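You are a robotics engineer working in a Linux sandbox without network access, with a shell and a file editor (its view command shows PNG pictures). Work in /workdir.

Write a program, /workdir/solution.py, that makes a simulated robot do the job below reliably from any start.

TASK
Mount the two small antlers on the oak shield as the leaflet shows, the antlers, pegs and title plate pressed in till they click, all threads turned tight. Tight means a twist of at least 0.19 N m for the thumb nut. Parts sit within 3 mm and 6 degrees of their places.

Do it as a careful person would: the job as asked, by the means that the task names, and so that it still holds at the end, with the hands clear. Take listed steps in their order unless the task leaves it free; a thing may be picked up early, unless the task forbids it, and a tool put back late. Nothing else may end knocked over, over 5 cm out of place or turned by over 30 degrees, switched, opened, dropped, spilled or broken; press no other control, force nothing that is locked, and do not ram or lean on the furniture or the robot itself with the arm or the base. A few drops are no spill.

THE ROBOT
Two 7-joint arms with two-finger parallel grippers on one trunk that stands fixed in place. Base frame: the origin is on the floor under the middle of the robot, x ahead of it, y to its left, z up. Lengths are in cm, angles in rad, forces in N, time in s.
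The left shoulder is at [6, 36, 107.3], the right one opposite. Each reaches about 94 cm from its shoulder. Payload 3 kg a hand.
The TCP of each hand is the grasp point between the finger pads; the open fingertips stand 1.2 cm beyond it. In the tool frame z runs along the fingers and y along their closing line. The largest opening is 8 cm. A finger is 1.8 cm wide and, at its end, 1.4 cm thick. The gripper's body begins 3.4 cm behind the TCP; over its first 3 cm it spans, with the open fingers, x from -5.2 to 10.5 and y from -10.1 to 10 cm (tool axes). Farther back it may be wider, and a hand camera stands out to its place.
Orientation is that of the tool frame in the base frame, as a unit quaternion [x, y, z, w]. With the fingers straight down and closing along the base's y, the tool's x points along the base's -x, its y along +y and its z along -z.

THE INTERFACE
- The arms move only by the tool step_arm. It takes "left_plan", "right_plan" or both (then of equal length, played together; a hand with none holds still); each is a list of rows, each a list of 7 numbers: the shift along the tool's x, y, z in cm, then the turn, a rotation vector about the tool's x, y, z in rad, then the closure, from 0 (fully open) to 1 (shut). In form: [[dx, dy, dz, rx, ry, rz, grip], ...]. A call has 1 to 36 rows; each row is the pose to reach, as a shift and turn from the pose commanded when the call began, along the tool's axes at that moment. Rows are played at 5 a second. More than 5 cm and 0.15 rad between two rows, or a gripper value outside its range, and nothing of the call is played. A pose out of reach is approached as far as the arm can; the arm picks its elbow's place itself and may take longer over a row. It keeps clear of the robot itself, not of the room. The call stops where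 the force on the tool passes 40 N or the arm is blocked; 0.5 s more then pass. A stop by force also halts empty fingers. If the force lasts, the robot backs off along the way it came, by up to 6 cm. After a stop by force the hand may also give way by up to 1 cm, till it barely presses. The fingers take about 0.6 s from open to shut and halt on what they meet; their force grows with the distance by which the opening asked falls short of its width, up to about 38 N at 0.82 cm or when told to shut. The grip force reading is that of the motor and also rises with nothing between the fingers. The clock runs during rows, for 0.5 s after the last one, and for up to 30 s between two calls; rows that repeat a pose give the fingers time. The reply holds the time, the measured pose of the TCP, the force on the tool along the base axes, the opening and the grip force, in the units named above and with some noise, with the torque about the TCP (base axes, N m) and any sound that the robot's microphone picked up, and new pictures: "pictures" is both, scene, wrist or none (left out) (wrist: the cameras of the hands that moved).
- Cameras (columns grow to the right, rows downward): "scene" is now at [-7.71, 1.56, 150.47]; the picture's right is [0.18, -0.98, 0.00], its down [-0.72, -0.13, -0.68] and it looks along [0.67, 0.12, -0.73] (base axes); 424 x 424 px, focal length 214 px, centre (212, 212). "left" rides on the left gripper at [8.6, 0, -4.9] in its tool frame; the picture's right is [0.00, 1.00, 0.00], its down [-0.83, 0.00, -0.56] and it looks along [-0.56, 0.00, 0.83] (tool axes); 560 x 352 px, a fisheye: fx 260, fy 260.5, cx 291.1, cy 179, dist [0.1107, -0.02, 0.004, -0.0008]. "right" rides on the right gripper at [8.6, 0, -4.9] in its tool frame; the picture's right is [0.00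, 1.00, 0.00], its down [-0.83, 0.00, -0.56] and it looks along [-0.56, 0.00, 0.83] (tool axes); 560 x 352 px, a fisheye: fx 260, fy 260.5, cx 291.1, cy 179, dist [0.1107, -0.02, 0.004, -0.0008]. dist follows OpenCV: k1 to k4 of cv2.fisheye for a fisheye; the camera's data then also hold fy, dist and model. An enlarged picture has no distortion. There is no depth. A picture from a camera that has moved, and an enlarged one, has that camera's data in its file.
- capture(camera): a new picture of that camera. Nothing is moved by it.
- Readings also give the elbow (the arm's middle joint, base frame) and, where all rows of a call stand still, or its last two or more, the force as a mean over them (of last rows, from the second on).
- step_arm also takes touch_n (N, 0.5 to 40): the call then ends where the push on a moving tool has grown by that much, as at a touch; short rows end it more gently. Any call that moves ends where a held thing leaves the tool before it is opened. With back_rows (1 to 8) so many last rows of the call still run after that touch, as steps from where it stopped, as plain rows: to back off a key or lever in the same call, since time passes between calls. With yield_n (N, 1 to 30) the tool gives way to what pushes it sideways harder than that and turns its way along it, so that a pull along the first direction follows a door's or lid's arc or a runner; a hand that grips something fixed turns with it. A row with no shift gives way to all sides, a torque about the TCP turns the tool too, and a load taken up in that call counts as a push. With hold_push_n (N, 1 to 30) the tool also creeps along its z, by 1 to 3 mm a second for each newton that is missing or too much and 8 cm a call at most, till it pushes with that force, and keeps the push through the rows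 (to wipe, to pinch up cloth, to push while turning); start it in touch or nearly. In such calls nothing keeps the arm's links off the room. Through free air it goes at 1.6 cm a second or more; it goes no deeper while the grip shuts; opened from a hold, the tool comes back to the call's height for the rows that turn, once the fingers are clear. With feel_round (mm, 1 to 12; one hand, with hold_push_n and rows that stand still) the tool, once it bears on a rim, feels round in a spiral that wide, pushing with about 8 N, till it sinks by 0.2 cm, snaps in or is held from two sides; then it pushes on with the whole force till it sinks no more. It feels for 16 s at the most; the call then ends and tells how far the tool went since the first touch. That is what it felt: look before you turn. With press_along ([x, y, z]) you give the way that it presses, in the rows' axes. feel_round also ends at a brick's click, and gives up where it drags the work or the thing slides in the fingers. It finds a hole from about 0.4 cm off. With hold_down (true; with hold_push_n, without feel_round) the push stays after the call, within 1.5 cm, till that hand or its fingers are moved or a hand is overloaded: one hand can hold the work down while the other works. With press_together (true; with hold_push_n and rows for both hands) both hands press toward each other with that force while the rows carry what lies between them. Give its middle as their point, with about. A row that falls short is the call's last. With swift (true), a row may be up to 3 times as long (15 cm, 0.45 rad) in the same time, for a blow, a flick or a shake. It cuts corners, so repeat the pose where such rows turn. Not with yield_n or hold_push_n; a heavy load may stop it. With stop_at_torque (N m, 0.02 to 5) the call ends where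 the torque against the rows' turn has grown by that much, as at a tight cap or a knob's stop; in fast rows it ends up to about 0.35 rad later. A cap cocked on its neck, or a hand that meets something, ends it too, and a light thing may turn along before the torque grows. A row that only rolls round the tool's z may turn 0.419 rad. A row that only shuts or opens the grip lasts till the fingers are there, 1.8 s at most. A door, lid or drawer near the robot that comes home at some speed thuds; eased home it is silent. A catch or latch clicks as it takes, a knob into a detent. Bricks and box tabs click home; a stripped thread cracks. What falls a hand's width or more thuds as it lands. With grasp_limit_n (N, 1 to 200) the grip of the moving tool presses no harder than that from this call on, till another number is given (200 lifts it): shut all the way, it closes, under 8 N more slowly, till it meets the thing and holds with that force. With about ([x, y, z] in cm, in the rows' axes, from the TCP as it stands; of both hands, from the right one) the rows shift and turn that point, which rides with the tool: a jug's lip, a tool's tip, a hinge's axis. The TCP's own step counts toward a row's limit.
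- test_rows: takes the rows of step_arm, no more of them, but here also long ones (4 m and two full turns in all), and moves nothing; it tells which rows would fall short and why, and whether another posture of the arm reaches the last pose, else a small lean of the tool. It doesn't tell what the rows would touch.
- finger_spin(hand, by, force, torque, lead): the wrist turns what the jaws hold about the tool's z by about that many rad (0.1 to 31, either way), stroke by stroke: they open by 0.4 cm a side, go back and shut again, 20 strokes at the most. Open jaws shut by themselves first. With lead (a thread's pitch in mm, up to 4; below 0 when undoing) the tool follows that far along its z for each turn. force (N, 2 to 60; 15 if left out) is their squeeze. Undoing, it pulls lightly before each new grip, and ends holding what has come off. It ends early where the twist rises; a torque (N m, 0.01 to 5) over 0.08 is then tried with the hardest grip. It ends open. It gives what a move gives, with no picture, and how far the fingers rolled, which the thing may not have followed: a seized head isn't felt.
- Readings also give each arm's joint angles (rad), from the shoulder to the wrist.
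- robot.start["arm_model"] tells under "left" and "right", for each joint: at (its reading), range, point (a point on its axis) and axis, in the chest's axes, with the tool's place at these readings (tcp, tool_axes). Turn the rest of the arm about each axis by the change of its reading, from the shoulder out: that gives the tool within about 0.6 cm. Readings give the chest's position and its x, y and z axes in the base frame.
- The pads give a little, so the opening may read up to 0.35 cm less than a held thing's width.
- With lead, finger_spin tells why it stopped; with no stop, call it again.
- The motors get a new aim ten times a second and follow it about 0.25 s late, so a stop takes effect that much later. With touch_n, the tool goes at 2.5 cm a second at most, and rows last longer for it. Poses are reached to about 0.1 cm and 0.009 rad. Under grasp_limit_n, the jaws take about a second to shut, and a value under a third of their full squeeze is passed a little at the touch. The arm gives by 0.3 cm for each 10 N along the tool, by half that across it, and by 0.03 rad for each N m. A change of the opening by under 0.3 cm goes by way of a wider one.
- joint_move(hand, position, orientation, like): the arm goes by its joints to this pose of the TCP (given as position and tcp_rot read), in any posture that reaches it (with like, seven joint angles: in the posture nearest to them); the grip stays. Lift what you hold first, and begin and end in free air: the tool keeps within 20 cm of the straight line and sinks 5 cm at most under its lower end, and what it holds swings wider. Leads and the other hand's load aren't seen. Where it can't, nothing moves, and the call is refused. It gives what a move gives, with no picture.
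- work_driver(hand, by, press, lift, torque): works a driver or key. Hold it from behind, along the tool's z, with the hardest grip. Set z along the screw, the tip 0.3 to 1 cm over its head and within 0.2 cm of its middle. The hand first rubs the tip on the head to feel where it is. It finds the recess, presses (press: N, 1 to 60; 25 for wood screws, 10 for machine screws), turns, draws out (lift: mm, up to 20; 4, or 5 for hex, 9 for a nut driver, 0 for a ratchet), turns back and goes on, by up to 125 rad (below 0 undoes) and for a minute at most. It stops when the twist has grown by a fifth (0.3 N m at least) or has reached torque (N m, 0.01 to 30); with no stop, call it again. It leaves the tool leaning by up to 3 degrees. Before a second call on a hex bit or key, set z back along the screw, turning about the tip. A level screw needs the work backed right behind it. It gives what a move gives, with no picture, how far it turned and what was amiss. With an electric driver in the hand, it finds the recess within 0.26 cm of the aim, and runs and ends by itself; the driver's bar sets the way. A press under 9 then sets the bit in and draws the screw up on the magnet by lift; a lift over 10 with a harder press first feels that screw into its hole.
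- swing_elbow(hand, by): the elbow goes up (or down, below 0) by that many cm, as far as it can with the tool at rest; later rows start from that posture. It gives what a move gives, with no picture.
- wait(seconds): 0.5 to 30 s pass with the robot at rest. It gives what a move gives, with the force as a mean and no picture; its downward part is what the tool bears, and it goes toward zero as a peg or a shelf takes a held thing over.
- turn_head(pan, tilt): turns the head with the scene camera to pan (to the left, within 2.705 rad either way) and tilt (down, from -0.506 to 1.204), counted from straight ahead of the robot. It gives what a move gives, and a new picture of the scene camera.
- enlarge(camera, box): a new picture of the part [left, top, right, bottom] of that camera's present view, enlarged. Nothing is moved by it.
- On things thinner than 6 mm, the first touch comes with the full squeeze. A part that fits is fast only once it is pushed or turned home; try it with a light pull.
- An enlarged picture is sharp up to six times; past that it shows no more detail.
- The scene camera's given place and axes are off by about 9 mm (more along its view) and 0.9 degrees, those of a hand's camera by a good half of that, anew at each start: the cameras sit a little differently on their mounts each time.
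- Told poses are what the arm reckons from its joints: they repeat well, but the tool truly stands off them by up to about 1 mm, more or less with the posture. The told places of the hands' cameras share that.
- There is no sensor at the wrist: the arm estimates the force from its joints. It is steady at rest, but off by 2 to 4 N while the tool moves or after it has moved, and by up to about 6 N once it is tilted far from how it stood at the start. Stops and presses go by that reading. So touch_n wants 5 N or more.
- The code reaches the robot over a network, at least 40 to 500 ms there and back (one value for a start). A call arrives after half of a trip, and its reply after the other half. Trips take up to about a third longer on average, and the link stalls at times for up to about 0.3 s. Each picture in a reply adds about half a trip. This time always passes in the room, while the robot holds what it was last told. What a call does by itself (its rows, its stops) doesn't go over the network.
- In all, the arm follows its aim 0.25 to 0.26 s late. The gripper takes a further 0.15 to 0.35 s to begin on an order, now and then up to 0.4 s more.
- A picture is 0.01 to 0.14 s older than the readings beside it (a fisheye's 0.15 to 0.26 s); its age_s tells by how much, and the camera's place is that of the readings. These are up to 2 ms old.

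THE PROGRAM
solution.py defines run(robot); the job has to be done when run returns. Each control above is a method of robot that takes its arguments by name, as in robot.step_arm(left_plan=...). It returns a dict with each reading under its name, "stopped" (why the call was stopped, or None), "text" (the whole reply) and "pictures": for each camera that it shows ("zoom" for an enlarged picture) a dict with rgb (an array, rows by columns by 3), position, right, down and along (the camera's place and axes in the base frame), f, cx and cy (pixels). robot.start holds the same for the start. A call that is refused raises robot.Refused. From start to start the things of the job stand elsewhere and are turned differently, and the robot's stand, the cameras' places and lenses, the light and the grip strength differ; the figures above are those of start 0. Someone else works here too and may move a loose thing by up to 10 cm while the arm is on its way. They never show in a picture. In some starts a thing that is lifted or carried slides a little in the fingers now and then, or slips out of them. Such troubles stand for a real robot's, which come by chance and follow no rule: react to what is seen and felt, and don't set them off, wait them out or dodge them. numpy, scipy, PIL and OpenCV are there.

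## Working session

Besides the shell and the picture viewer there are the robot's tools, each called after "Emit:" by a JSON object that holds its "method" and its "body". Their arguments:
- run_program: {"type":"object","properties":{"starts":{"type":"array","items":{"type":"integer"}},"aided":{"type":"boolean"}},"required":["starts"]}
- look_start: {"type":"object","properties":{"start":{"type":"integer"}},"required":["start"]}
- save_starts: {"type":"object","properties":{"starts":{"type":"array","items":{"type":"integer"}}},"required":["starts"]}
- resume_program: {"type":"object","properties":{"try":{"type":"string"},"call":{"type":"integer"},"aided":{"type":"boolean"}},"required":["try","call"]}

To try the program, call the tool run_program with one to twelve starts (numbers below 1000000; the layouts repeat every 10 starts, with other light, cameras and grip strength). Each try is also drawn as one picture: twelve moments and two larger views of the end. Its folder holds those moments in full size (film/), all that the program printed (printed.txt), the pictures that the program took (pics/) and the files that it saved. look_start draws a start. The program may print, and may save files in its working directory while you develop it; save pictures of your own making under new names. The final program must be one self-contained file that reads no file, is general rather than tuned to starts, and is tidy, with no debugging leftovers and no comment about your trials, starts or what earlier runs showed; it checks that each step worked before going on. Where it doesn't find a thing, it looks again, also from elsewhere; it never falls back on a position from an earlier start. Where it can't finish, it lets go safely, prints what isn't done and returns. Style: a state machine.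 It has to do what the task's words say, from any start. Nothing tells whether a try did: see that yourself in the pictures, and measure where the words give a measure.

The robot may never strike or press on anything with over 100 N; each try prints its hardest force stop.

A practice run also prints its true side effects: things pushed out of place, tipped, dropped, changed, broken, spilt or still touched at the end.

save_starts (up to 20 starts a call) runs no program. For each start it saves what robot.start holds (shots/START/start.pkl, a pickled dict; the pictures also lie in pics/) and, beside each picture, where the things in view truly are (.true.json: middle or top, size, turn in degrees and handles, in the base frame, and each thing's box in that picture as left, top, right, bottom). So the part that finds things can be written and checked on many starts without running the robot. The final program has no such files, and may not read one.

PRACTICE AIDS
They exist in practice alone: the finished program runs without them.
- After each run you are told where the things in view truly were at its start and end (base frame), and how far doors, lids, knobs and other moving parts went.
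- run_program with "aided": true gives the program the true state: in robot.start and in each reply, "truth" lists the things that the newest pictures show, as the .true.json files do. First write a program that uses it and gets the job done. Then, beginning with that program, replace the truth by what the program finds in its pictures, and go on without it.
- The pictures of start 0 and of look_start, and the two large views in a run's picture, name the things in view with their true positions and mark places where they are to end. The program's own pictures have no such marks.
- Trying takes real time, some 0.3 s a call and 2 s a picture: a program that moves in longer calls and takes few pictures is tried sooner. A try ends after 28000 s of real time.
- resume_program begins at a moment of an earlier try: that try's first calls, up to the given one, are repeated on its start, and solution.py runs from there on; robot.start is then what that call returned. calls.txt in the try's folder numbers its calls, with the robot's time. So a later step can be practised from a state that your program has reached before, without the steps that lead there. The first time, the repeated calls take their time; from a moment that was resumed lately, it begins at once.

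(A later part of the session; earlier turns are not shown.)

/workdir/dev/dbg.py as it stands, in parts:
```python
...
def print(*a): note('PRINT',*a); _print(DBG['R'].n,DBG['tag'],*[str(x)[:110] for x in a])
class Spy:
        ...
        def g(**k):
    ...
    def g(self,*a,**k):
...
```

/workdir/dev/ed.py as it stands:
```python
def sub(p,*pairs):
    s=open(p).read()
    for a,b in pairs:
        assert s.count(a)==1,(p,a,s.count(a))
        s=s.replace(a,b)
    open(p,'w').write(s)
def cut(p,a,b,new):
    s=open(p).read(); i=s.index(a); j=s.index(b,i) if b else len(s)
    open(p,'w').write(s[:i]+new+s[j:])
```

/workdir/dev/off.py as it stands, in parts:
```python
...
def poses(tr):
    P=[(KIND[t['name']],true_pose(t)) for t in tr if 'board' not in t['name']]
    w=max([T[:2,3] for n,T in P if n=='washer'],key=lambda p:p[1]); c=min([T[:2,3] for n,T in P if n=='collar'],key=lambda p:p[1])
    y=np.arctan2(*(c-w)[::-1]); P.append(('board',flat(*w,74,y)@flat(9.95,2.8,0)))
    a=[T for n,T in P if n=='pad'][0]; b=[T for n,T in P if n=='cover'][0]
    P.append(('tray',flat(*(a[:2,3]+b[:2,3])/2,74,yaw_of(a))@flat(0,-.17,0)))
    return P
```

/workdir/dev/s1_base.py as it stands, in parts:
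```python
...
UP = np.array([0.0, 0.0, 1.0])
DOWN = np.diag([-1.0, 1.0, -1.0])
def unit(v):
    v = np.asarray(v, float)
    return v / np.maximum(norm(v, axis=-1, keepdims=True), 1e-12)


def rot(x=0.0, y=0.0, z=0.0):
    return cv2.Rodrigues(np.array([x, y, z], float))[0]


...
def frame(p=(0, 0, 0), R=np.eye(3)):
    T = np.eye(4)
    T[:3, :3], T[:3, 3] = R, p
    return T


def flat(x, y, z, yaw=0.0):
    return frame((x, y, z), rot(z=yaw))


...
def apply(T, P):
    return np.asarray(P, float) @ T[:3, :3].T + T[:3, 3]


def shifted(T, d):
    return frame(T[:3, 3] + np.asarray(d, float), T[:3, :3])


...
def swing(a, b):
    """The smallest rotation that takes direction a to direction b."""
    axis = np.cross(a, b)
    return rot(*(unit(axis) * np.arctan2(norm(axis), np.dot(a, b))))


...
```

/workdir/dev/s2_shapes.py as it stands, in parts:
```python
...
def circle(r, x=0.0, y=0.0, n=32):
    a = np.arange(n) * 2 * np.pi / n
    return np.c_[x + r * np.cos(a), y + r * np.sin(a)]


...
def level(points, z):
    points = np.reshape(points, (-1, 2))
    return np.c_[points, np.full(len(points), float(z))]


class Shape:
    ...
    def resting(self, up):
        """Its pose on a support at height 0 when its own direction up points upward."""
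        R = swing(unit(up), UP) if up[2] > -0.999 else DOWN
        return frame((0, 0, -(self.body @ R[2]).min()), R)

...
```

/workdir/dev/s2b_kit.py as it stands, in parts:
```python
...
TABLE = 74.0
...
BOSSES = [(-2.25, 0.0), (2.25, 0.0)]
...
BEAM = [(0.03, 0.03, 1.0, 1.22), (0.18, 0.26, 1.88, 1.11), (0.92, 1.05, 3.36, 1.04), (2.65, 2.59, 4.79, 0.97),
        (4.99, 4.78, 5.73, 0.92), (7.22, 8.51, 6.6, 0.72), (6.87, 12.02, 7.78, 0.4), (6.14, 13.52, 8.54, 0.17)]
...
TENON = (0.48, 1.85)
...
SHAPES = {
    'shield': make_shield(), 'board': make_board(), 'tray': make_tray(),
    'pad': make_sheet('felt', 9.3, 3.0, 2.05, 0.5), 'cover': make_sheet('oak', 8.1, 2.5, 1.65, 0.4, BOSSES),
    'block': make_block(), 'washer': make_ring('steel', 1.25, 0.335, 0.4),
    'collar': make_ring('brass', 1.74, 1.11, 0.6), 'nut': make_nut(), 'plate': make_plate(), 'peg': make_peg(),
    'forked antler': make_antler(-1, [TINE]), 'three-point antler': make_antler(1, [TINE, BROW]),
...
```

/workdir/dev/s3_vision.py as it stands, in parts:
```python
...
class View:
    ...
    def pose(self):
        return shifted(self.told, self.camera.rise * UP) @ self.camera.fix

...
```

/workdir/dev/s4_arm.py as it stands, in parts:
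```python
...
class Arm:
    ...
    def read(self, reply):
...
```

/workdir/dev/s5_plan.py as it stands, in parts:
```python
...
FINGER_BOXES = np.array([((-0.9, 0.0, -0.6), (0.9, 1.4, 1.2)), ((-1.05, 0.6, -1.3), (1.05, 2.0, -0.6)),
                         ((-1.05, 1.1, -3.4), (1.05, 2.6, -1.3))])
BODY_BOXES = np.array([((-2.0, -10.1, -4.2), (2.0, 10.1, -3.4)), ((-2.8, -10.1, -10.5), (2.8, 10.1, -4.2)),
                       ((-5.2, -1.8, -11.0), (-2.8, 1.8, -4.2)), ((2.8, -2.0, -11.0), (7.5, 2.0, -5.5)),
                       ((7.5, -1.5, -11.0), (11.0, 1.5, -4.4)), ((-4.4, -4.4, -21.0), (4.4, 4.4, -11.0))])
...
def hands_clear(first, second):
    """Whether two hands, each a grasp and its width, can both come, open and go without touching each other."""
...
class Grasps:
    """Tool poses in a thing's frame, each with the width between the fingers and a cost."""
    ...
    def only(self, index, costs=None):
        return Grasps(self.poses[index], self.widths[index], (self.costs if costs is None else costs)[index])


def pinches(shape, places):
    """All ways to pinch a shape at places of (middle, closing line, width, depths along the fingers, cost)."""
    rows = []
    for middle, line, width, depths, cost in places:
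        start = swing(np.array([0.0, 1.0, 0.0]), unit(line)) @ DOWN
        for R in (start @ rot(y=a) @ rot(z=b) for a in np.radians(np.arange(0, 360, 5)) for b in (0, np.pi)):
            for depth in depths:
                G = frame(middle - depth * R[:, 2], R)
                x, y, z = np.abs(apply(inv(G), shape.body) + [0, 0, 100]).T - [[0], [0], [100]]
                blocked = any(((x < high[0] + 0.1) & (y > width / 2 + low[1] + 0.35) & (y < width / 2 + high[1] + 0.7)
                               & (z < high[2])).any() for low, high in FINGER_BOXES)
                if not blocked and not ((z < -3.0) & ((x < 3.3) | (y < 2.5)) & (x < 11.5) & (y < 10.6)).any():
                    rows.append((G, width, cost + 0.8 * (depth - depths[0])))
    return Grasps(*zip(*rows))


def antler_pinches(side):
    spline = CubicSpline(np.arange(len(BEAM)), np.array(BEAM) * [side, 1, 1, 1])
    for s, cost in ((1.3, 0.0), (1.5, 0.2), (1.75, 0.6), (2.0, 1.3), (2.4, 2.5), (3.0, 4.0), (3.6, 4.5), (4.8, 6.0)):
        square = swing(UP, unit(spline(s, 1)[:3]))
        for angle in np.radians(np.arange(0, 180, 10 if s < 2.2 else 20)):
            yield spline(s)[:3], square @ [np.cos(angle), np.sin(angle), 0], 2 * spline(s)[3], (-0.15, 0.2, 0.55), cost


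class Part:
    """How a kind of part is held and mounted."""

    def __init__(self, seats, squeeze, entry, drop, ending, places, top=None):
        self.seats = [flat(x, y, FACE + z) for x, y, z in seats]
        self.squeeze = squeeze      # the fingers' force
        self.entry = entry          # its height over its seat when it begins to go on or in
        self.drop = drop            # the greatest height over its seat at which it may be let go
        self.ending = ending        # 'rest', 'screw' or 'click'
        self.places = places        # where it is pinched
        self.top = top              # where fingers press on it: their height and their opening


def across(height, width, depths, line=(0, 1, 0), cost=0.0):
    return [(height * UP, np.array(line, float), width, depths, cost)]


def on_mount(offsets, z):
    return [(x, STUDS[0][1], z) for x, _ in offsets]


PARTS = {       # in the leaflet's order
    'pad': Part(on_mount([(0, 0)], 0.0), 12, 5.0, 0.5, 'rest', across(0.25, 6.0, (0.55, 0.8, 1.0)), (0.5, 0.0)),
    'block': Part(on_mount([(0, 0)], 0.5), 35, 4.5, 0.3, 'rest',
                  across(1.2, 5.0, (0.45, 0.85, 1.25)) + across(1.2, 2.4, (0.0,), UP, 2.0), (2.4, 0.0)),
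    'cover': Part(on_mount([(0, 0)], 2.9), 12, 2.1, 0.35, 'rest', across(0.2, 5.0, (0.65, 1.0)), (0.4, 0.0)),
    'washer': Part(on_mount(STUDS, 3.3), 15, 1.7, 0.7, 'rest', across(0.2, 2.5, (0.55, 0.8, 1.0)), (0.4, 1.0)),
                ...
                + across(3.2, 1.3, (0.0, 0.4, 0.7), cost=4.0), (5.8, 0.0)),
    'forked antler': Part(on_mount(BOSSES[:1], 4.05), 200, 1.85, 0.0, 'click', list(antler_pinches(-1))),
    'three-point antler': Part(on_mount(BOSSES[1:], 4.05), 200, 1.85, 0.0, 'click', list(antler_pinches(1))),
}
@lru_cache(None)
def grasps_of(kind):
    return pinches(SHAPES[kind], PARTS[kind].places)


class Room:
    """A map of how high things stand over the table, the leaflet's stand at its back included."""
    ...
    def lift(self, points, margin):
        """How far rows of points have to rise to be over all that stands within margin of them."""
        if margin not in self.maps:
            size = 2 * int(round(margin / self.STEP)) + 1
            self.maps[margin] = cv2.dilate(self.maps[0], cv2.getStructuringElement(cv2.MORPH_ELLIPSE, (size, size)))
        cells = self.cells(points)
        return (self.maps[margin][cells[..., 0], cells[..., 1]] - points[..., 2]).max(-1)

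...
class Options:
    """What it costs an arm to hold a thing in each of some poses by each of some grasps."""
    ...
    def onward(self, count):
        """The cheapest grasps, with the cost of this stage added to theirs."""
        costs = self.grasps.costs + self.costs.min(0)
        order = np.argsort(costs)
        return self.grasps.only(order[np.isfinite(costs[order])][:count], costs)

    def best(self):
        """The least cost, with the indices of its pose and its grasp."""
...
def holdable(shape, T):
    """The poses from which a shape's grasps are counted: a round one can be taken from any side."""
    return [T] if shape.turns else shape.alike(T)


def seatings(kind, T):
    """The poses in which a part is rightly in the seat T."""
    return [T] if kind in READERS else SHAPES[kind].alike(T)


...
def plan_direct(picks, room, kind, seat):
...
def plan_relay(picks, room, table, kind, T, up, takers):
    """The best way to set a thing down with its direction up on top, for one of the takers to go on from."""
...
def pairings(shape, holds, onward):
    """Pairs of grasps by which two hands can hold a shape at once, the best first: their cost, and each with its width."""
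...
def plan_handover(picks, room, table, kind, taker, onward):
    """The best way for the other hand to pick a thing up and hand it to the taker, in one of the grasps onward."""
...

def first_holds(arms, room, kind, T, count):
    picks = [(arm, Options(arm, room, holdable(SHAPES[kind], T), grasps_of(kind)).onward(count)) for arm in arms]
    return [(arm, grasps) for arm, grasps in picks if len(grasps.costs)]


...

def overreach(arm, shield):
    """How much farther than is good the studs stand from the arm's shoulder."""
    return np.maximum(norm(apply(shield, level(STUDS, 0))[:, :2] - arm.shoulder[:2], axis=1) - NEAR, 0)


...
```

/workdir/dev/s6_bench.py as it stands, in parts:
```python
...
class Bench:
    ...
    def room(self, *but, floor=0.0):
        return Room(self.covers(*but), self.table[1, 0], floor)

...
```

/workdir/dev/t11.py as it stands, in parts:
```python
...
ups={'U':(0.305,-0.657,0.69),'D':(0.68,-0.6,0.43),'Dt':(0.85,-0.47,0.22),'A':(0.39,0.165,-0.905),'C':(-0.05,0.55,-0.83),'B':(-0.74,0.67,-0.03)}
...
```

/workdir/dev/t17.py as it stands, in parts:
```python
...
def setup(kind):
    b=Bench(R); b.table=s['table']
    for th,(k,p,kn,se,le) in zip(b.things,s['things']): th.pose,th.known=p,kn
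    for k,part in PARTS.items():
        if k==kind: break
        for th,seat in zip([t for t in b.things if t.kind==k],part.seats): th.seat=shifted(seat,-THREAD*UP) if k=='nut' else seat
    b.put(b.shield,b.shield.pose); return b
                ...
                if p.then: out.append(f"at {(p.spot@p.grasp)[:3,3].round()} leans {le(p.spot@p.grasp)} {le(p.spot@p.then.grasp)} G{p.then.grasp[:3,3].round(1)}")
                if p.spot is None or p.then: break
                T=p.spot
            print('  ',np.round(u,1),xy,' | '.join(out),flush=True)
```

```bash
cd /workdir/dev; cat > t18.py <<'E'
import sys; sys.argv=['','','0']
exec(open('t17.py').read().split("for kind in sys.argv")[0])
def ap(side,ss,depths):
    spline = CubicSpline(np.arange(len(BEAM)), np.array(BEAM) * [side, 1, 1, 1])
    for s in ss:
        square = swing(UP, unit(spline(s, 1)[:3]))
        for angle in np.radians(np.arange(0, 180, 15)):
            yield spline(s)[:3], square @ [np.cos(angle), np.sin(angle), 0], 2 * spline(s)[3], depths, 0
for kind,side in (('forked antler',-1),('three-point antler',1)):
    sh=SHAPES[kind]; b=setup(kind); th=[t for t in b.things if t.kind==kind][0]; seat=b.shield.pose@PARTS[kind].seats[0]; room=b.room(th); L,Rr=b.arms
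    seats={}
    for s in (1.3,1.5,1.75,2.0,2.4):
        for d in (0.0,0.3,0.55):
            o=Options(L,room,[seat],pinches(sh,list(ap(side,[s],(d,)))),0.7,0).onward(500)
            if len(o.costs): seats[s,d]=o
            print('seat',s,d,len(o.costs),o.costs[:1].round(1),end=' | ')
    print()
    for u in sh.ups[2:]:
        T=flat(70,-15,74,1.0)@sh.resting(u); print(' up',u)
        for s in ('tenon',1.0,1.5,2.0,2.5,3.0,3.5,4.0,4.5,5.0):
            G=pinches(sh,list(ap(side,[s],(0.1,0.55))) if s!='tenon' else [((0,0,-1.1),l,0.96,(0.0,0.4),0) for l in((1,0,0),(0,1,0))])
            h=Options(Rr,Room([],999),[T],G).onward(400); out=[]
            for k,o in seats.items():
                if not len(h.costs) or k[1]==0: continue
                rng=np.random.default_rng(0); best=None; n=0
                for _ in range(60):
                    i,j=int(len(h.costs)*rng.random()**2),int(len(o.costs)*rng.random()**2)
                    if hands_clear((h.poses[i],h.widths[i]),(o.poses[j],o.widths[j])): n+=1; best=min(best or 99,h.costs[i]+o.costs[j])
                if n: out.append(f'{k}:{n},{best:.1f}')
            print('   ',s,len(h.costs),' '.join(out),flush=True)
E
python3 t18.py
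```

```text
seat 1.3 0.0 26 [0.3] | seat 1.3 0.3 46 [0.2] | seat 1.3 0.55 61 [0.2] | seat 1.5 0.0 43 [0.2] | seat 1.5 0.3 64 [0.1] | seat 1.5 0.55 68 [0.1] | seat 1.75 0.0 48 [0.1] | seat 1.75 0.3 59 [0.1] | seat 1.75 0.55 76 [0.1] | seat 2.0 0.0 64 [0.1] | seat 2.0 0.3 79 [0.1] | seat 2.0 0.55 86 [0.1] | seat 2.4 0.0 105 [0.1] | seat 2.4 0.3 110 [0.1] | seat 2.4 0.55 113 [0.1] | 
 up (-0.38, 0.17, -0.91)
    tenon 39 (1.3, 0.3):60,0.6 (1.3, 0.55):60,0.6 (1.5, 0.3):60,0.6 (1.5, 0.55):60,0.6 (1.75, 0.3):60,0.6 (1.75, 0.55):60,0.6 (2.0, 0.3):60,0.5 (2.0, 0.55):60,0.5 (2.4, 0.3):60,0.5 (2.4, 0.55):60,0.5
    1.0 0 
    1.5 2 
    2.0 0 
    2.5 0 
    3.0 0 
    3.5 0 
    4.0 0 
    4.5 2 (1.3, 0.3):60,1.4 (1.3, 0.55):60,1.4 (1.5, 0.3):49,1.4 (1.5, 0.55):59,1.4 (1.75, 0.3):60,1.4 (1.75, 0.55):59,1.4 (2.0, 0.3):44,1.3 (2.0, 0.55):47,1.3 (2.4, 0.3):52,1.3 (2.4, 0.55):41,1.3
    5.0 73 (1.3, 0.3):45,0.3 (1.3, 0.55):43,0.3 (1.5, 0.3):39,0.2 (1.5, 0.55):41,0.2 (1.75, 0.3):47,0.2 (1.75, 0.55):50,0.2 (2.0, 0.3):43,0.1 (2.0, 0.55):45,0.1 (2.4, 0.3):50,0.2 (2.4, 0.55):43,0.1
 up (0.05, 0.55, -0.83)
    tenon 44 (1.3, 0.3):58,0.7 (1.3, 0.55):57,0.7 (1.5, 0.3):59,0.6 (1.5, 0.55):60,0.6 (1.75, 0.3):58,0.6 (1.75, 0.55):59,0.6 (2.0, 0.3):59,0.6 (2.0, 0.55):60,0.6 (2.4, 0.3):59,0.6 (2.4, 0.55):59,0.6
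    1.0 0 
    1.5 0 
    2.0 0 
    2.5 0 
    3.0 0 
    3.5 0 
    4.0 0 
    4.5 0 
    5.0 116 (1.3, 0.3):47,0.3 (1.3, 0.55):48,0.3 (1.5, 0.3):37,0.4 (1.5, 0.55):44,0.2 (1.75, 0.3):43,0.2 (1.75, 0.55):52,0.2 (2.0, 0.3):42,0.1 (2.0, 0.55):48,0.1 (2.4, 0.3):51,0.1 (2.4, 0.55):43,0.1
 up (0.74, 0.67, -0.03)
    tenon 0 
    1.0 0 
    1.5 39 
    2.0 20 
    2.5 6 
    3.0 4 
    3.5 0 
    4.0 0 
    4.5 0 
    5.0 0 Traceback (most recent call last):
  File "/workdir/dev/t18.py", line 10, in <module>
    sh=SHAPES[kind]; b=setup(kind); th=[t for t in b.things if t.kind==kind][0]; seat=b.shield.pose@PARTS[kind].seats[0]; room=b.room(th); L,Rr=b.arms
                       ~~~~~^^^^^^
  File "<string>", line 7, in setup
TypeError: 'float' object is not subscriptable
```

```bash
cd /workdir/dev; python3 - <<'E'
from ed import *
cut('s5_plan.py',"def pinches(","def antler_pinches",'''def pinches(shape, places):
    """All ways to pinch a shape at places of (middle, closing line, width, depths along the fingers, cost)."""
    turns, rows = np.array([rot(y=a) @ rot(z=b) for a in np.radians(np.arange(0, 360, 5)) for b in (0, np.pi)]), []
    for middle, line, width, depths, cost in places:
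        R = swing(np.array([0.0, 1.0, 0.0]), unit(line)) @ DOWN @ turns
        x, y, z = np.moveaxis((shape.body - middle) @ R, -1, 0)
        inside = [(np.abs(x) < high[0] + 0.1) & (np.abs(y) > width / 2 + low[1] + 0.35)
                  & (np.abs(y) < width / 2 + high[1] + 0.7) for low, high in FINGER_BOXES]
        inside += [(x > low[0] - 0.5) & (x < high[0] + 0.5) & (np.abs(y) < high[1] + 0.6) for low, high in BODY_BOXES]
        fronts = np.r_[FINGER_BOXES[:, 1, 2], BODY_BOXES[:, 1, 2] + 0.4]
        least = np.max([front - np.where(mask, z, np.inf).min(1) for mask, front in zip(inside, fronts)], 0)
        rows += [(frame(middle - depth * turn[:, 2], turn), width, cost + 0.8 * (depth - depths[0]))
                 for depth in depths for turn in R[least <= depth]]
    return Grasps(*zip(*rows))


''')
s=open('t18.py').read().replace("for s in (1.3,1.5,1.75,2.0,2.4):","for sv in (1.3,1.5,1.75,2.0,2.4):").replace("side,[s],(d,)","side,[sv],(d,)").replace("seats[s,d]","seats[sv,d]").replace("'seat',s,d","'seat',sv,d")
s=s.replace("for s in ('tenon'","for sv in ('tenon'").replace("side,[s],(0.1,0.55))) if s!=","side,[sv],(0.1,0.4,0.7))) if sv!=").replace("print('   ',s,","print('   ',sv,").replace("0, 180, 15","0, 180, 10").replace("**2","").replace("k[1]==0:","k[1]!=0.3:").replace("range(60)","range(150)").replace("            print('seat'","            #print('seat'")
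open('t18.py','w').write(s)
E
python3 t18.py
```

```text
 up (-0.38, 0.17, -0.91)
    tenon 39 (1.3, 0.3):147,0.5 (1.5, 0.3):149,0.5 (1.75, 0.3):149,0.5 (2.0, 0.3):149,0.5 (2.4, 0.3):147,0.6
    1.0 25 (2.4, 0.3):42,0.6
    1.5 48 
    2.0 29 
    2.5 14 (1.3, 0.3):16,2.0
    3.0 8 (1.3, 0.3):111,0.6 (1.5, 0.3):108,0.6 (1.75, 0.3):116,0.6 (2.0, 0.3):55,0.8
    3.5 16 (1.3, 0.3):115,0.7 (1.5, 0.3):118,0.7 (1.75, 0.3):122,0.6 (2.0, 0.3):109,0.6 (2.4, 0.3):77,0.6
    4.0 2 (1.3, 0.3):130,4.2 (1.5, 0.3):124,4.2 (1.75, 0.3):135,4.2 (2.0, 0.3):110,4.1 (2.4, 0.3):81,4.1
    4.5 7 (1.3, 0.3):136,1.0 (1.5, 0.3):134,1.0 (1.75, 0.3):139,1.0 (2.0, 0.3):124,1.0 (2.4, 0.3):103,1.0
    5.0 208 (1.3, 0.3):102,0.4 (1.5, 0.3):109,0.4 (1.75, 0.3):112,0.5 (2.0, 0.3):102,0.4 (2.4, 0.3):100,0.3
 up (0.05, 0.55, -0.83)
    tenon 44 (1.3, 0.3):136,0.6 (1.5, 0.3):138,0.6 (1.75, 0.3):139,0.6 (2.0, 0.3):134,0.6 (2.4, 0.3):136,0.6
    1.0 7 (2.4, 0.3):35,1.2
    1.5 48 
    2.0 39 
    2.5 13 (1.3, 0.3):7,1.1
    3.0 8 (1.3, 0.3):29,1.1 (1.5, 0.3):40,0.9 (1.75, 0.3):30,0.7 (2.0, 0.3):22,0.9
    3.5 12 (1.3, 0.3):45,0.8 (1.5, 0.3):59,0.7 (1.75, 0.3):51,0.6 (2.0, 0.3):64,0.6 (2.4, 0.3):72,0.7
    4.0 0 
    4.5 0 
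    5.0 326 (1.3, 0.3):104,0.2 (1.5, 0.3):111,0.2 (1.75, 0.3):104,0.5 (2.0, 0.3):112,0.2 (2.4, 0.3):114,0.2
 up (0.74, 0.67, -0.03)
    tenon 0 
    1.0 0 
    1.5 104 (2.4, 0.3):1,4.4
    2.0 87 
    2.5 56 
    3.0 29 
    3.5 9 
    4.0 0 
    4.5 0 
    5.0 2 (1.3, 0.3):85,1.0 (1.5, 0.3):89,1.2 (1.75, 0.3):85,1.1 (2.0, 0.3):87,1.1 (2.4, 0.3):89,1.4

 up (0.38, 0.17, -0.91)
    tenon 44 (1.5, 0.3):150,2.0 (1.75, 0.3):149,0.6 (2.0, 0.3):143,0.6 (2.4, 0.3):128,3.0
    1.0 18 
    1.5 54 
    2.0 29 
    2.5 0 
    3.0 0 
    3.5 17 (1.5, 0.3):73,2.1 (1.75, 0.3):82,1.1 (2.0, 0.3):46,0.7
    4.0 2 (1.75, 0.3):39,2.2 (2.0, 0.3):24,1.8
    4.5 46 (1.5, 0.3):121,2.1 (1.75, 0.3):118,0.6 (2.0, 0.3):92,0.6 (2.4, 0.3):8,3.5
    5.0 377 (1.5, 0.3):104,1.7 (1.75, 0.3):109,0.3 (2.0, 0.3):98,0.3 (2.4, 0.3):46,2.6
 up (-0.05, 0.55, -0.83)
    tenon 38 (1.5, 0.3):150,2.1 (1.75, 0.3):150,0.6 (2.0, 0.3):148,0.7 (2.4, 0.3):130,3.0
    1.0 2 
    1.5 35 
    2.0 36 
    2.5 0 
    3.0 0 
    3.5 9 (1.5, 0.3):113,2.2 (1.75, 0.3):92,1.0 (2.0, 0.3):119,0.6
    4.0 0 
    4.5 0 
    5.0 111 (1.5, 0.3):106,1.9 (1.75, 0.3):117,0.6 (2.0, 0.3):108,0.6 (2.4, 0.3):50,2.8
 up (-0.74, 0.67, -0.03)
    tenon 0 
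    1.0 0 
    1.5 81 
    2.0 70 
    2.5 49 
    3.0 23 
    3.5 0 
    4.0 0 
    4.5 0 
    5.0 2 (1.5, 0.3):94,2.5 (1.75, 0.3):97,1.0 (2.0, 0.3):105,1.1 (2.4, 0.3):131,3.4
```

```bash
cd /workdir/dev; python3 - <<'E'
from ed import *
cut('s5_plan.py',"def antler_pinches","class Part:",'''def round_beam(side, stations, depths):
    """Places round an antler's beam, at stations of (number of the knot, cost)."""
    spline = CubicSpline(np.arange(len(BEAM)), np.array(BEAM) * [side, 1, 1, 1])
    return [(spline(s)[:3], swing(UP, unit(spline(s, 1)[:3])) @ line, 2 * spline(s)[3], depths, cost)
            for s, cost in stations for line in level(circle(1, n=36)[:18], 0)]


''')
sub('s5_plan.py',("ending, places, top=None):","ending, places, top=None, handles=None):"),
("""        self.places = places        # where it is pinched
""","""        self.places = places        # where it is pinched to be mounted
        self.handles = handles or places    # where it is pinched to be moved about
"""),
('''PARTS = {       # in''','''def antler(side, boss):
    places = round_beam(side, ((1.3, 0.0), (1.5, 0.1), (1.75, 0.3), (2.0, 0.8), (2.4, 2.0)), (0.0, 0.3, 0.55))
    handles = round_beam(side, ((1.5, 0.3), (2.0, 0.2), (2.5, 0.2), (3.0, 0.4), (3.5, 1.0), (5.0, 6.0)), (0.1, 0.4, 0.65))
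    handles += [place for line in ((1, 0, 0), (0, 1, 0)) for place in across(-1.1, 2 * TENON[0], (0.2, 0.5), line)]
    return Part(on_mount([boss], 4.05), 200, TENON[1], 0.0, 'click', places, handles=handles)


PARTS = {       # in'''),
("""Part(on_mount(BOSSES[:1], 4.05), 200, 1.85, 0.0, 'click', list(antler_pinches(-1)))""","antler(-1, BOSSES[0])"),
("""Part(on_mount(BOSSES[1:], 4.05), 200, 1.85, 0.0, 'click', list(antler_pinches(1)))""","antler(1, BOSSES[1])"),
('''def grasps_of(kind):
    return pinches(SHAPES[kind], PARTS[kind].places)''','''def grasps_of(kind, mounting):
    return pinches(SHAPES[kind], PARTS[kind].places if mounting else PARTS[kind].handles)'''))
cut('s5_plan.py',"def first_holds","def overreach",'''def first_holds(arms, room, kind, T, mounting, count):
    """For each arm that can pick up the part at T, its best grasps."""
    picks = [(arm, Options(arm, room, holdable(SHAPES[kind], T), grasps_of(kind, mounting)).onward(count)) for arm in arms]
    return [(arm, grasps) for arm, grasps in picks if len(grasps.costs)]


def resting_ups(shape, T):
    """The directions that can point up when a thing that stands at T is laid down, the least turning first."""
    ups = [unit(up) for up in shape.ups]
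    if not shape.turns:
        ups = [np.r_[norm(up[:2]) * unit(T[2, :2]), up[2]] for up in ups]
    return sorted(ups, key=lambda up: -up @ T[2, :3])


def plan_presenting(picks, room, table, kind, T, up, giver, onward):
    """The best way to set a thing down with its direction up on top, for the giver to pick up and hand over."""
    shape = SHAPES[kind]
    rest = flat(*(giver.shoulder[:2] + [55, 0]), TABLE) @ shape.resting(up)
    holds = Options(giver, Room([], np.inf), holdable(shape, rest), grasps_of(kind, False)).onward(600)
    pairs = list(islice(pairings(shape, holds, onward), 60))
    holds = [(*first, cost) for cost, first, _ in pairs]
    return plan_relay(picks, room, table, kind, T, up, [(giver, Grasps(*zip(*holds)))]) if pairs else None


def plan_part(arms, room, table, kind, T, seat):
    """How to bring the part at T to its seat, or a step nearer to it; None if no arm can."""
    shape = SHAPES[kind]
    direct = plan_direct(first_holds(arms, room, kind, T, True, 1500), room, kind, seat)
    if direct and direct.cost < 5.0:
        return direct
    picks = first_holds(arms, room, kind, T, False, 600)
    takers = [(arm, Options(arm, room, seatings(kind, seat), grasps_of(kind, True), 0.7, PARTS[kind].drop).onward(100))
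              for arm in arms]
    takers = sorted((pair for pair in takers if len(pair[1].costs)), key=lambda pair: pair[1].costs[0])[:1]
    if not takers or not picks:
        return direct
    firsts = [(arm, grasps.only(slice(150))) for arm, grasps in picks]
    plans = [(0.0, direct), (1.5, plan_relay(firsts, room, table, kind, T, shape.ups[0], takers))]
    if not any(plan for _, plan in plans):
        (taker, onward), giver = takers[0], arms[1 - arms.index(takers[0][0])]
        plans.append((0.0, plan_handover(picks, room, table, kind, taker, onward)))
        plans += [(5.0, plan_presenting(firsts, room, table, kind, T, up, giver, onward))
                  for up in resting_ups(shape, T)[:3]]
    return min(((more + plan.cost, plan) for more, plan in plans if plan), key=lambda pair: pair[0], default=(0, None))[1]


''')
s=open('t17.py').read().replace("grasps_of(kind)","grasps_of(kind,True)").replace("if p.spot is None or p.then: break","if p.spot is None or p.then: break\n                out.append(f'-> {p.spot[2,:3].round(1)} lean {le(p.spot@p.grasp)}')")
open('t17.py','w').write(s)
E
python3 t17.py for,thr,nut,pla,peg,blo 1.0
```

```text
forked antler 11416 0.2
   [-0.3 -0.7  0.7] (82, 52) l seat c2.3 lean31 G[-1.   1.   3.6] 0s
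   [-0.3 -0.7  0.7] (76, -18) NONE 4s
   [-0.7 -0.6  0.4] (82, 52) l seat c8.1 lean21 G[-1.9  1.4  4.4] 2s
   [-0.7 -0.6  0.4] (76, -18) NONE 4s
   [-0.4  0.2 -0.9] (82, 52) l relay c2.3 lean24 G[-0.   0.2 -1.6] 2s | -> [ 0.1  0.6 -0.8] lean 13 | r hand c3.6 lean8 G[-0.   0.2 -1.6] 3s | at [ 63. -10.  88.] leans 74 74 G[-0.3  0.4  2.3]
   [-0.4  0.2 -0.9] (76, -18) r hand c4.0 lean10 G[-0.2 -0.  -1.6] 2s | at [70. -2. 88.] leans 80 80 G[-0.4  0.6  2.6]
   [ 0.   0.6 -0.8] (82, 52) l relay c1.9 lean4 G[-0.   0.3 -1.5] 2s | -> [ 0.1  0.6 -0.8] lean 4 | r hand c3.6 lean8 G[-0.   0.2 -1.6] 3s | at [ 63. -10.  88.] leans 74 74 G[-0.3  0.4  2.3]
   [ 0.   0.6 -0.8] (76, -18) r hand c3.3 lean4 G[-0.   0.3 -1.5] 3s | at [ 69. -10.  86.] leans 71 71 G[-0.4  0.6  2.6]
   [ 0.7  0.7 -0. ] (82, 52) NONE 2s
   [ 0.7  0.7 -0. ] (76, -18) NONE 2s
three-point antler 9137 0.2
   [ 0.3 -0.7  0.7] (82, 52) l seat c1.9 lean27 G[0.7 0.6 3.5] 0s
   [ 0.3 -0.7  0.7] (76, -18) r relay c2.2 lean0 G[1.  1.  3.4] 2s | -> [ 0.3 -0.7  0.7] lean 0 | l seat c1.7 lean24 G[0.7 0.6 3.5] 0s
   [ 0.7 -0.6  0.4] (82, 52) l seat c4.4 lean17 G[1.5 1.6 4. ] 0s
   [ 0.7 -0.6  0.4] (76, -18) r relay c2.6 lean18 G[1.  1.  3.4] 2s | -> [ 0.3 -0.7  0.7] lean 11 | l seat c1.7 lean24 G[0.7 0.6 3.5] 0s
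   [ 0.4  0.2 -0.9] (82, 52) l relay c3.6 lean29 G[-0.   0.3 -1.5] 2s | -> [-0.1  0.6 -0.8] lean 4 | r hand c4.1 lean4 G[-0.   0.3 -1.5] 3s | at [ 70. -10.  87.] leans 74 74 G[0.7 0.8 3.5]
   [ 0.4  0.2 -0.9] (76, -18) r hand c4.9 lean29 G[-0.   0.3 -1.5] 3s | at [65. -2. 85.] leans 80 80 G[0.7 0.7 3.3]
   [-0.   0.6 -0.8] (82, 52) l relay c2.4 lean4 G[-0.   0.3 -1.5] 2s | -> [-0.1  0.6 -0.8] lean 4 | r hand c4.3 lean4 G[-0.   0.3 -1.5] 3s | at [ 63. -10.  87.] leans 76 76 G[0.7 0.7 3.3]
   [-0.   0.6 -0.8] (76, -18) r hand c3.8 lean11 G[-0.   0.4 -1.5] 3s | at [ 64. -10.  84.] leans 73 73 G[0.7 0.7 3.3]
   [-0.7  0.7 -0. ] (82, 52) NONE 1s
   [-0.7  0.7 -0. ] (76, -18) NONE 2s
nut 432 0.0
   [0. 0. 1.] (82, 52) l seat c0.4 lean4 G[-0.   0.   1.6] 0s
   [0. 0. 1.] (76, -18) r relay c0.9 lean4 G[-0.   0.   1.6] 4s | -> [0. 0. 1.] lean 4 | l seat c0.4 lean4 G[-0.   0.   1.6] 0s
   [0.  0.8 0.6] (82, 52) l seat c2.5 lean63 G[-0.7  0.   1.8] 0s
   [0.  0.8 0.6] (76, -18) r relay c2.4 lean56 G[0.5 0.  2. ] 2s | -> [0. 0. 1.] lean 29 | l seat c0.4 lean4 G[-0.   0.   1.6] 0s
   [0 1 0] (82, 52) NONE 2s
   [0 1 0] (76, -18) NONE 2s
   [-0. -0. -1.] (82, 52) l relay c2.4 lean4 G[0.1 0.  0.2] 3s | -> [ 0.  0. -1.] lean 4 | r hand c4.9 lean4 G[0.1 0.  0.2] 4s | at [69. -9. 89.] leans 87 87 G[0.  0.  1.6]
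   [-0. -0. -1.] (76, -18) r hand c4.8 lean4 G[0.1 0.  0.2] 3s | at [69. -9. 89.] leans 87 87 G[0.  0.  1.6]
plate 1122 0.0
   [0. 0. 1.] (82, 52) l seat c2.8 lean10 G[-0.   0.2  2.5] 0s
   [0. 0. 1.] (76, -18) r relay c1.4 lean10 G[ 0.  -0.1  2.1] 1s | -> [0. 0. 1.] lean 10 | l seat c0.5 lean4 G[ 0.  -0.1  2.5] 0s
   [0.  0.8 0.6] (82, 52) NONE 1s
   [0.  0.8 0.6] (76, -18) r relay c3.3 lean20 G[-0.   0.5  2.3] 0s | -> [0. 0. 1.] lean 30 | l seat c0.8 lean4 G[-0.   0.1  2.5] 0s
   [ 0.  -0.8  0.6] (82, 52) l seat c2.0 lean25 G[ 0.  -0.4  2.4] 0s
   [ 0.  -0.8  0.6] (76, -18) l seat c3.9 lean35 G[ 0.  -0.3  2.4] 0s
   [-0. -0. -1.] (82, 52) NONE 0s
   [-0. -0. -1.] (76, -18) NONE 0s
peg 518 0.0
   [0. 0. 1.] (82, 52) l seat c0.0 lean4 G[-0.   0.   5.1] 0s
   [0. 0. 1.] (76, -18) l seat c2.9 lean35 G[0.2 0.  5.3] 0s
   [0.  1.  0.1] (82, 52) NONE 2s
   [0.  1.  0.1] (76, -18) r hand c7.3 lean90 G[0.4 0.  3.1] 2s | at [68. -9. 82.] leans 35 68 G[-0.1 -0.   5.8]
block 174 0.0
   [0. 0. 1.] (82, 52) l seat c0.5 lean4 G[-0.   0.   1.6] 0s
   [0. 0. 1.] (76, -18) r relay c5.1 lean19 G[-0.4  0.   2.4] 0s | -> [0. 0. 1.] lean 19 | l seat c1.8 lean14 G[-0.2  0.   2. ] 0s
   [0 1 0] (82, 52) NONE 1s
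   [0 1 0] (76, -18) NONE 1s
   [-0. -0. -1.] (82, 52) NONE 1s
   [-0. -0. -1.] (76, -18) NONE 1s
```

```bash
cd /workdir/dev; cat > t19.py <<'E'
exec(open('t17.py').read().split("for kind in sys.argv")[0])
for kind,ui,xy in (('forked antler',0,(76,-18)),('forked antler',4,(82,52)),('nut',2,(82,52)),('plate',1,(82,52)),('plate',3,(82,52)),('peg',1,(82,52))):
    sh=SHAPES[kind]; b=setup(kind); th=[t for t in b.things if t.kind==kind][0]; seat=b.shield.pose@PARTS[kind].seats[0]
    T=flat(*xy,74,1.0)@sh.resting(sh.ups[ui]); T=shifted(T,(np.r_[xy,0]-apply(T,sh.middle))*[1,1,0]); room=b.room(th)
    print(kind,ui,'overlap',room.lift(apply(T,sh.body),0.2).round(1),[(a.side,len(g.costs),g.costs[0].round(1)) for a,g in first_holds(b.arms,room,kind,T,False,600)],'bare',[(a.side,len(g.costs)) for a,g in first_holds(b.arms,Room([],999),kind,T,False,600)])
    if ui==4:
        picks=first_holds(b.arms,room,kind,T,False,600)
        for u in sh.ups:
            P=[flat(70,0,74,y)@sh.resting(u) for y in np.arange(12)*.52]
            o=Options(b.arms[0],Room([],999),P,picks[0][1],0.7,0.15); print('   ',u,o.best()[0])
E
python3 t19.py
```

```text
forked antler 0 overlap 1.1 [('left', 126, np.float64(5.5)), ('right', 600, np.float64(0.3))] bare [('left', 198), ('right', 600)]
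forked antler 4 overlap 0.0 [('left', 29, np.float64(1.3))] bare [('left', 29)]
    (-0.305, -0.657, 0.69) inf
    (-0.68, -0.6, 0.43) inf
    (-0.38, 0.17, -0.91) inf
    (0.05, 0.55, -0.83) inf
    (0.74, 0.67, -0.03) 1.3408332668740273
nut 2 overlap 0.0 [('left', 90, np.float64(0.5))] bare [('left', 102)]
plate 1 overlap 0.0 [('left', 8, np.float64(2.2))] bare [('left', 35)]
plate 3 overlap 0.0 [] bare []
peg 1 overlap 0.0 [('left', 88, np.float64(1.0))] bare [('left', 106)]
```

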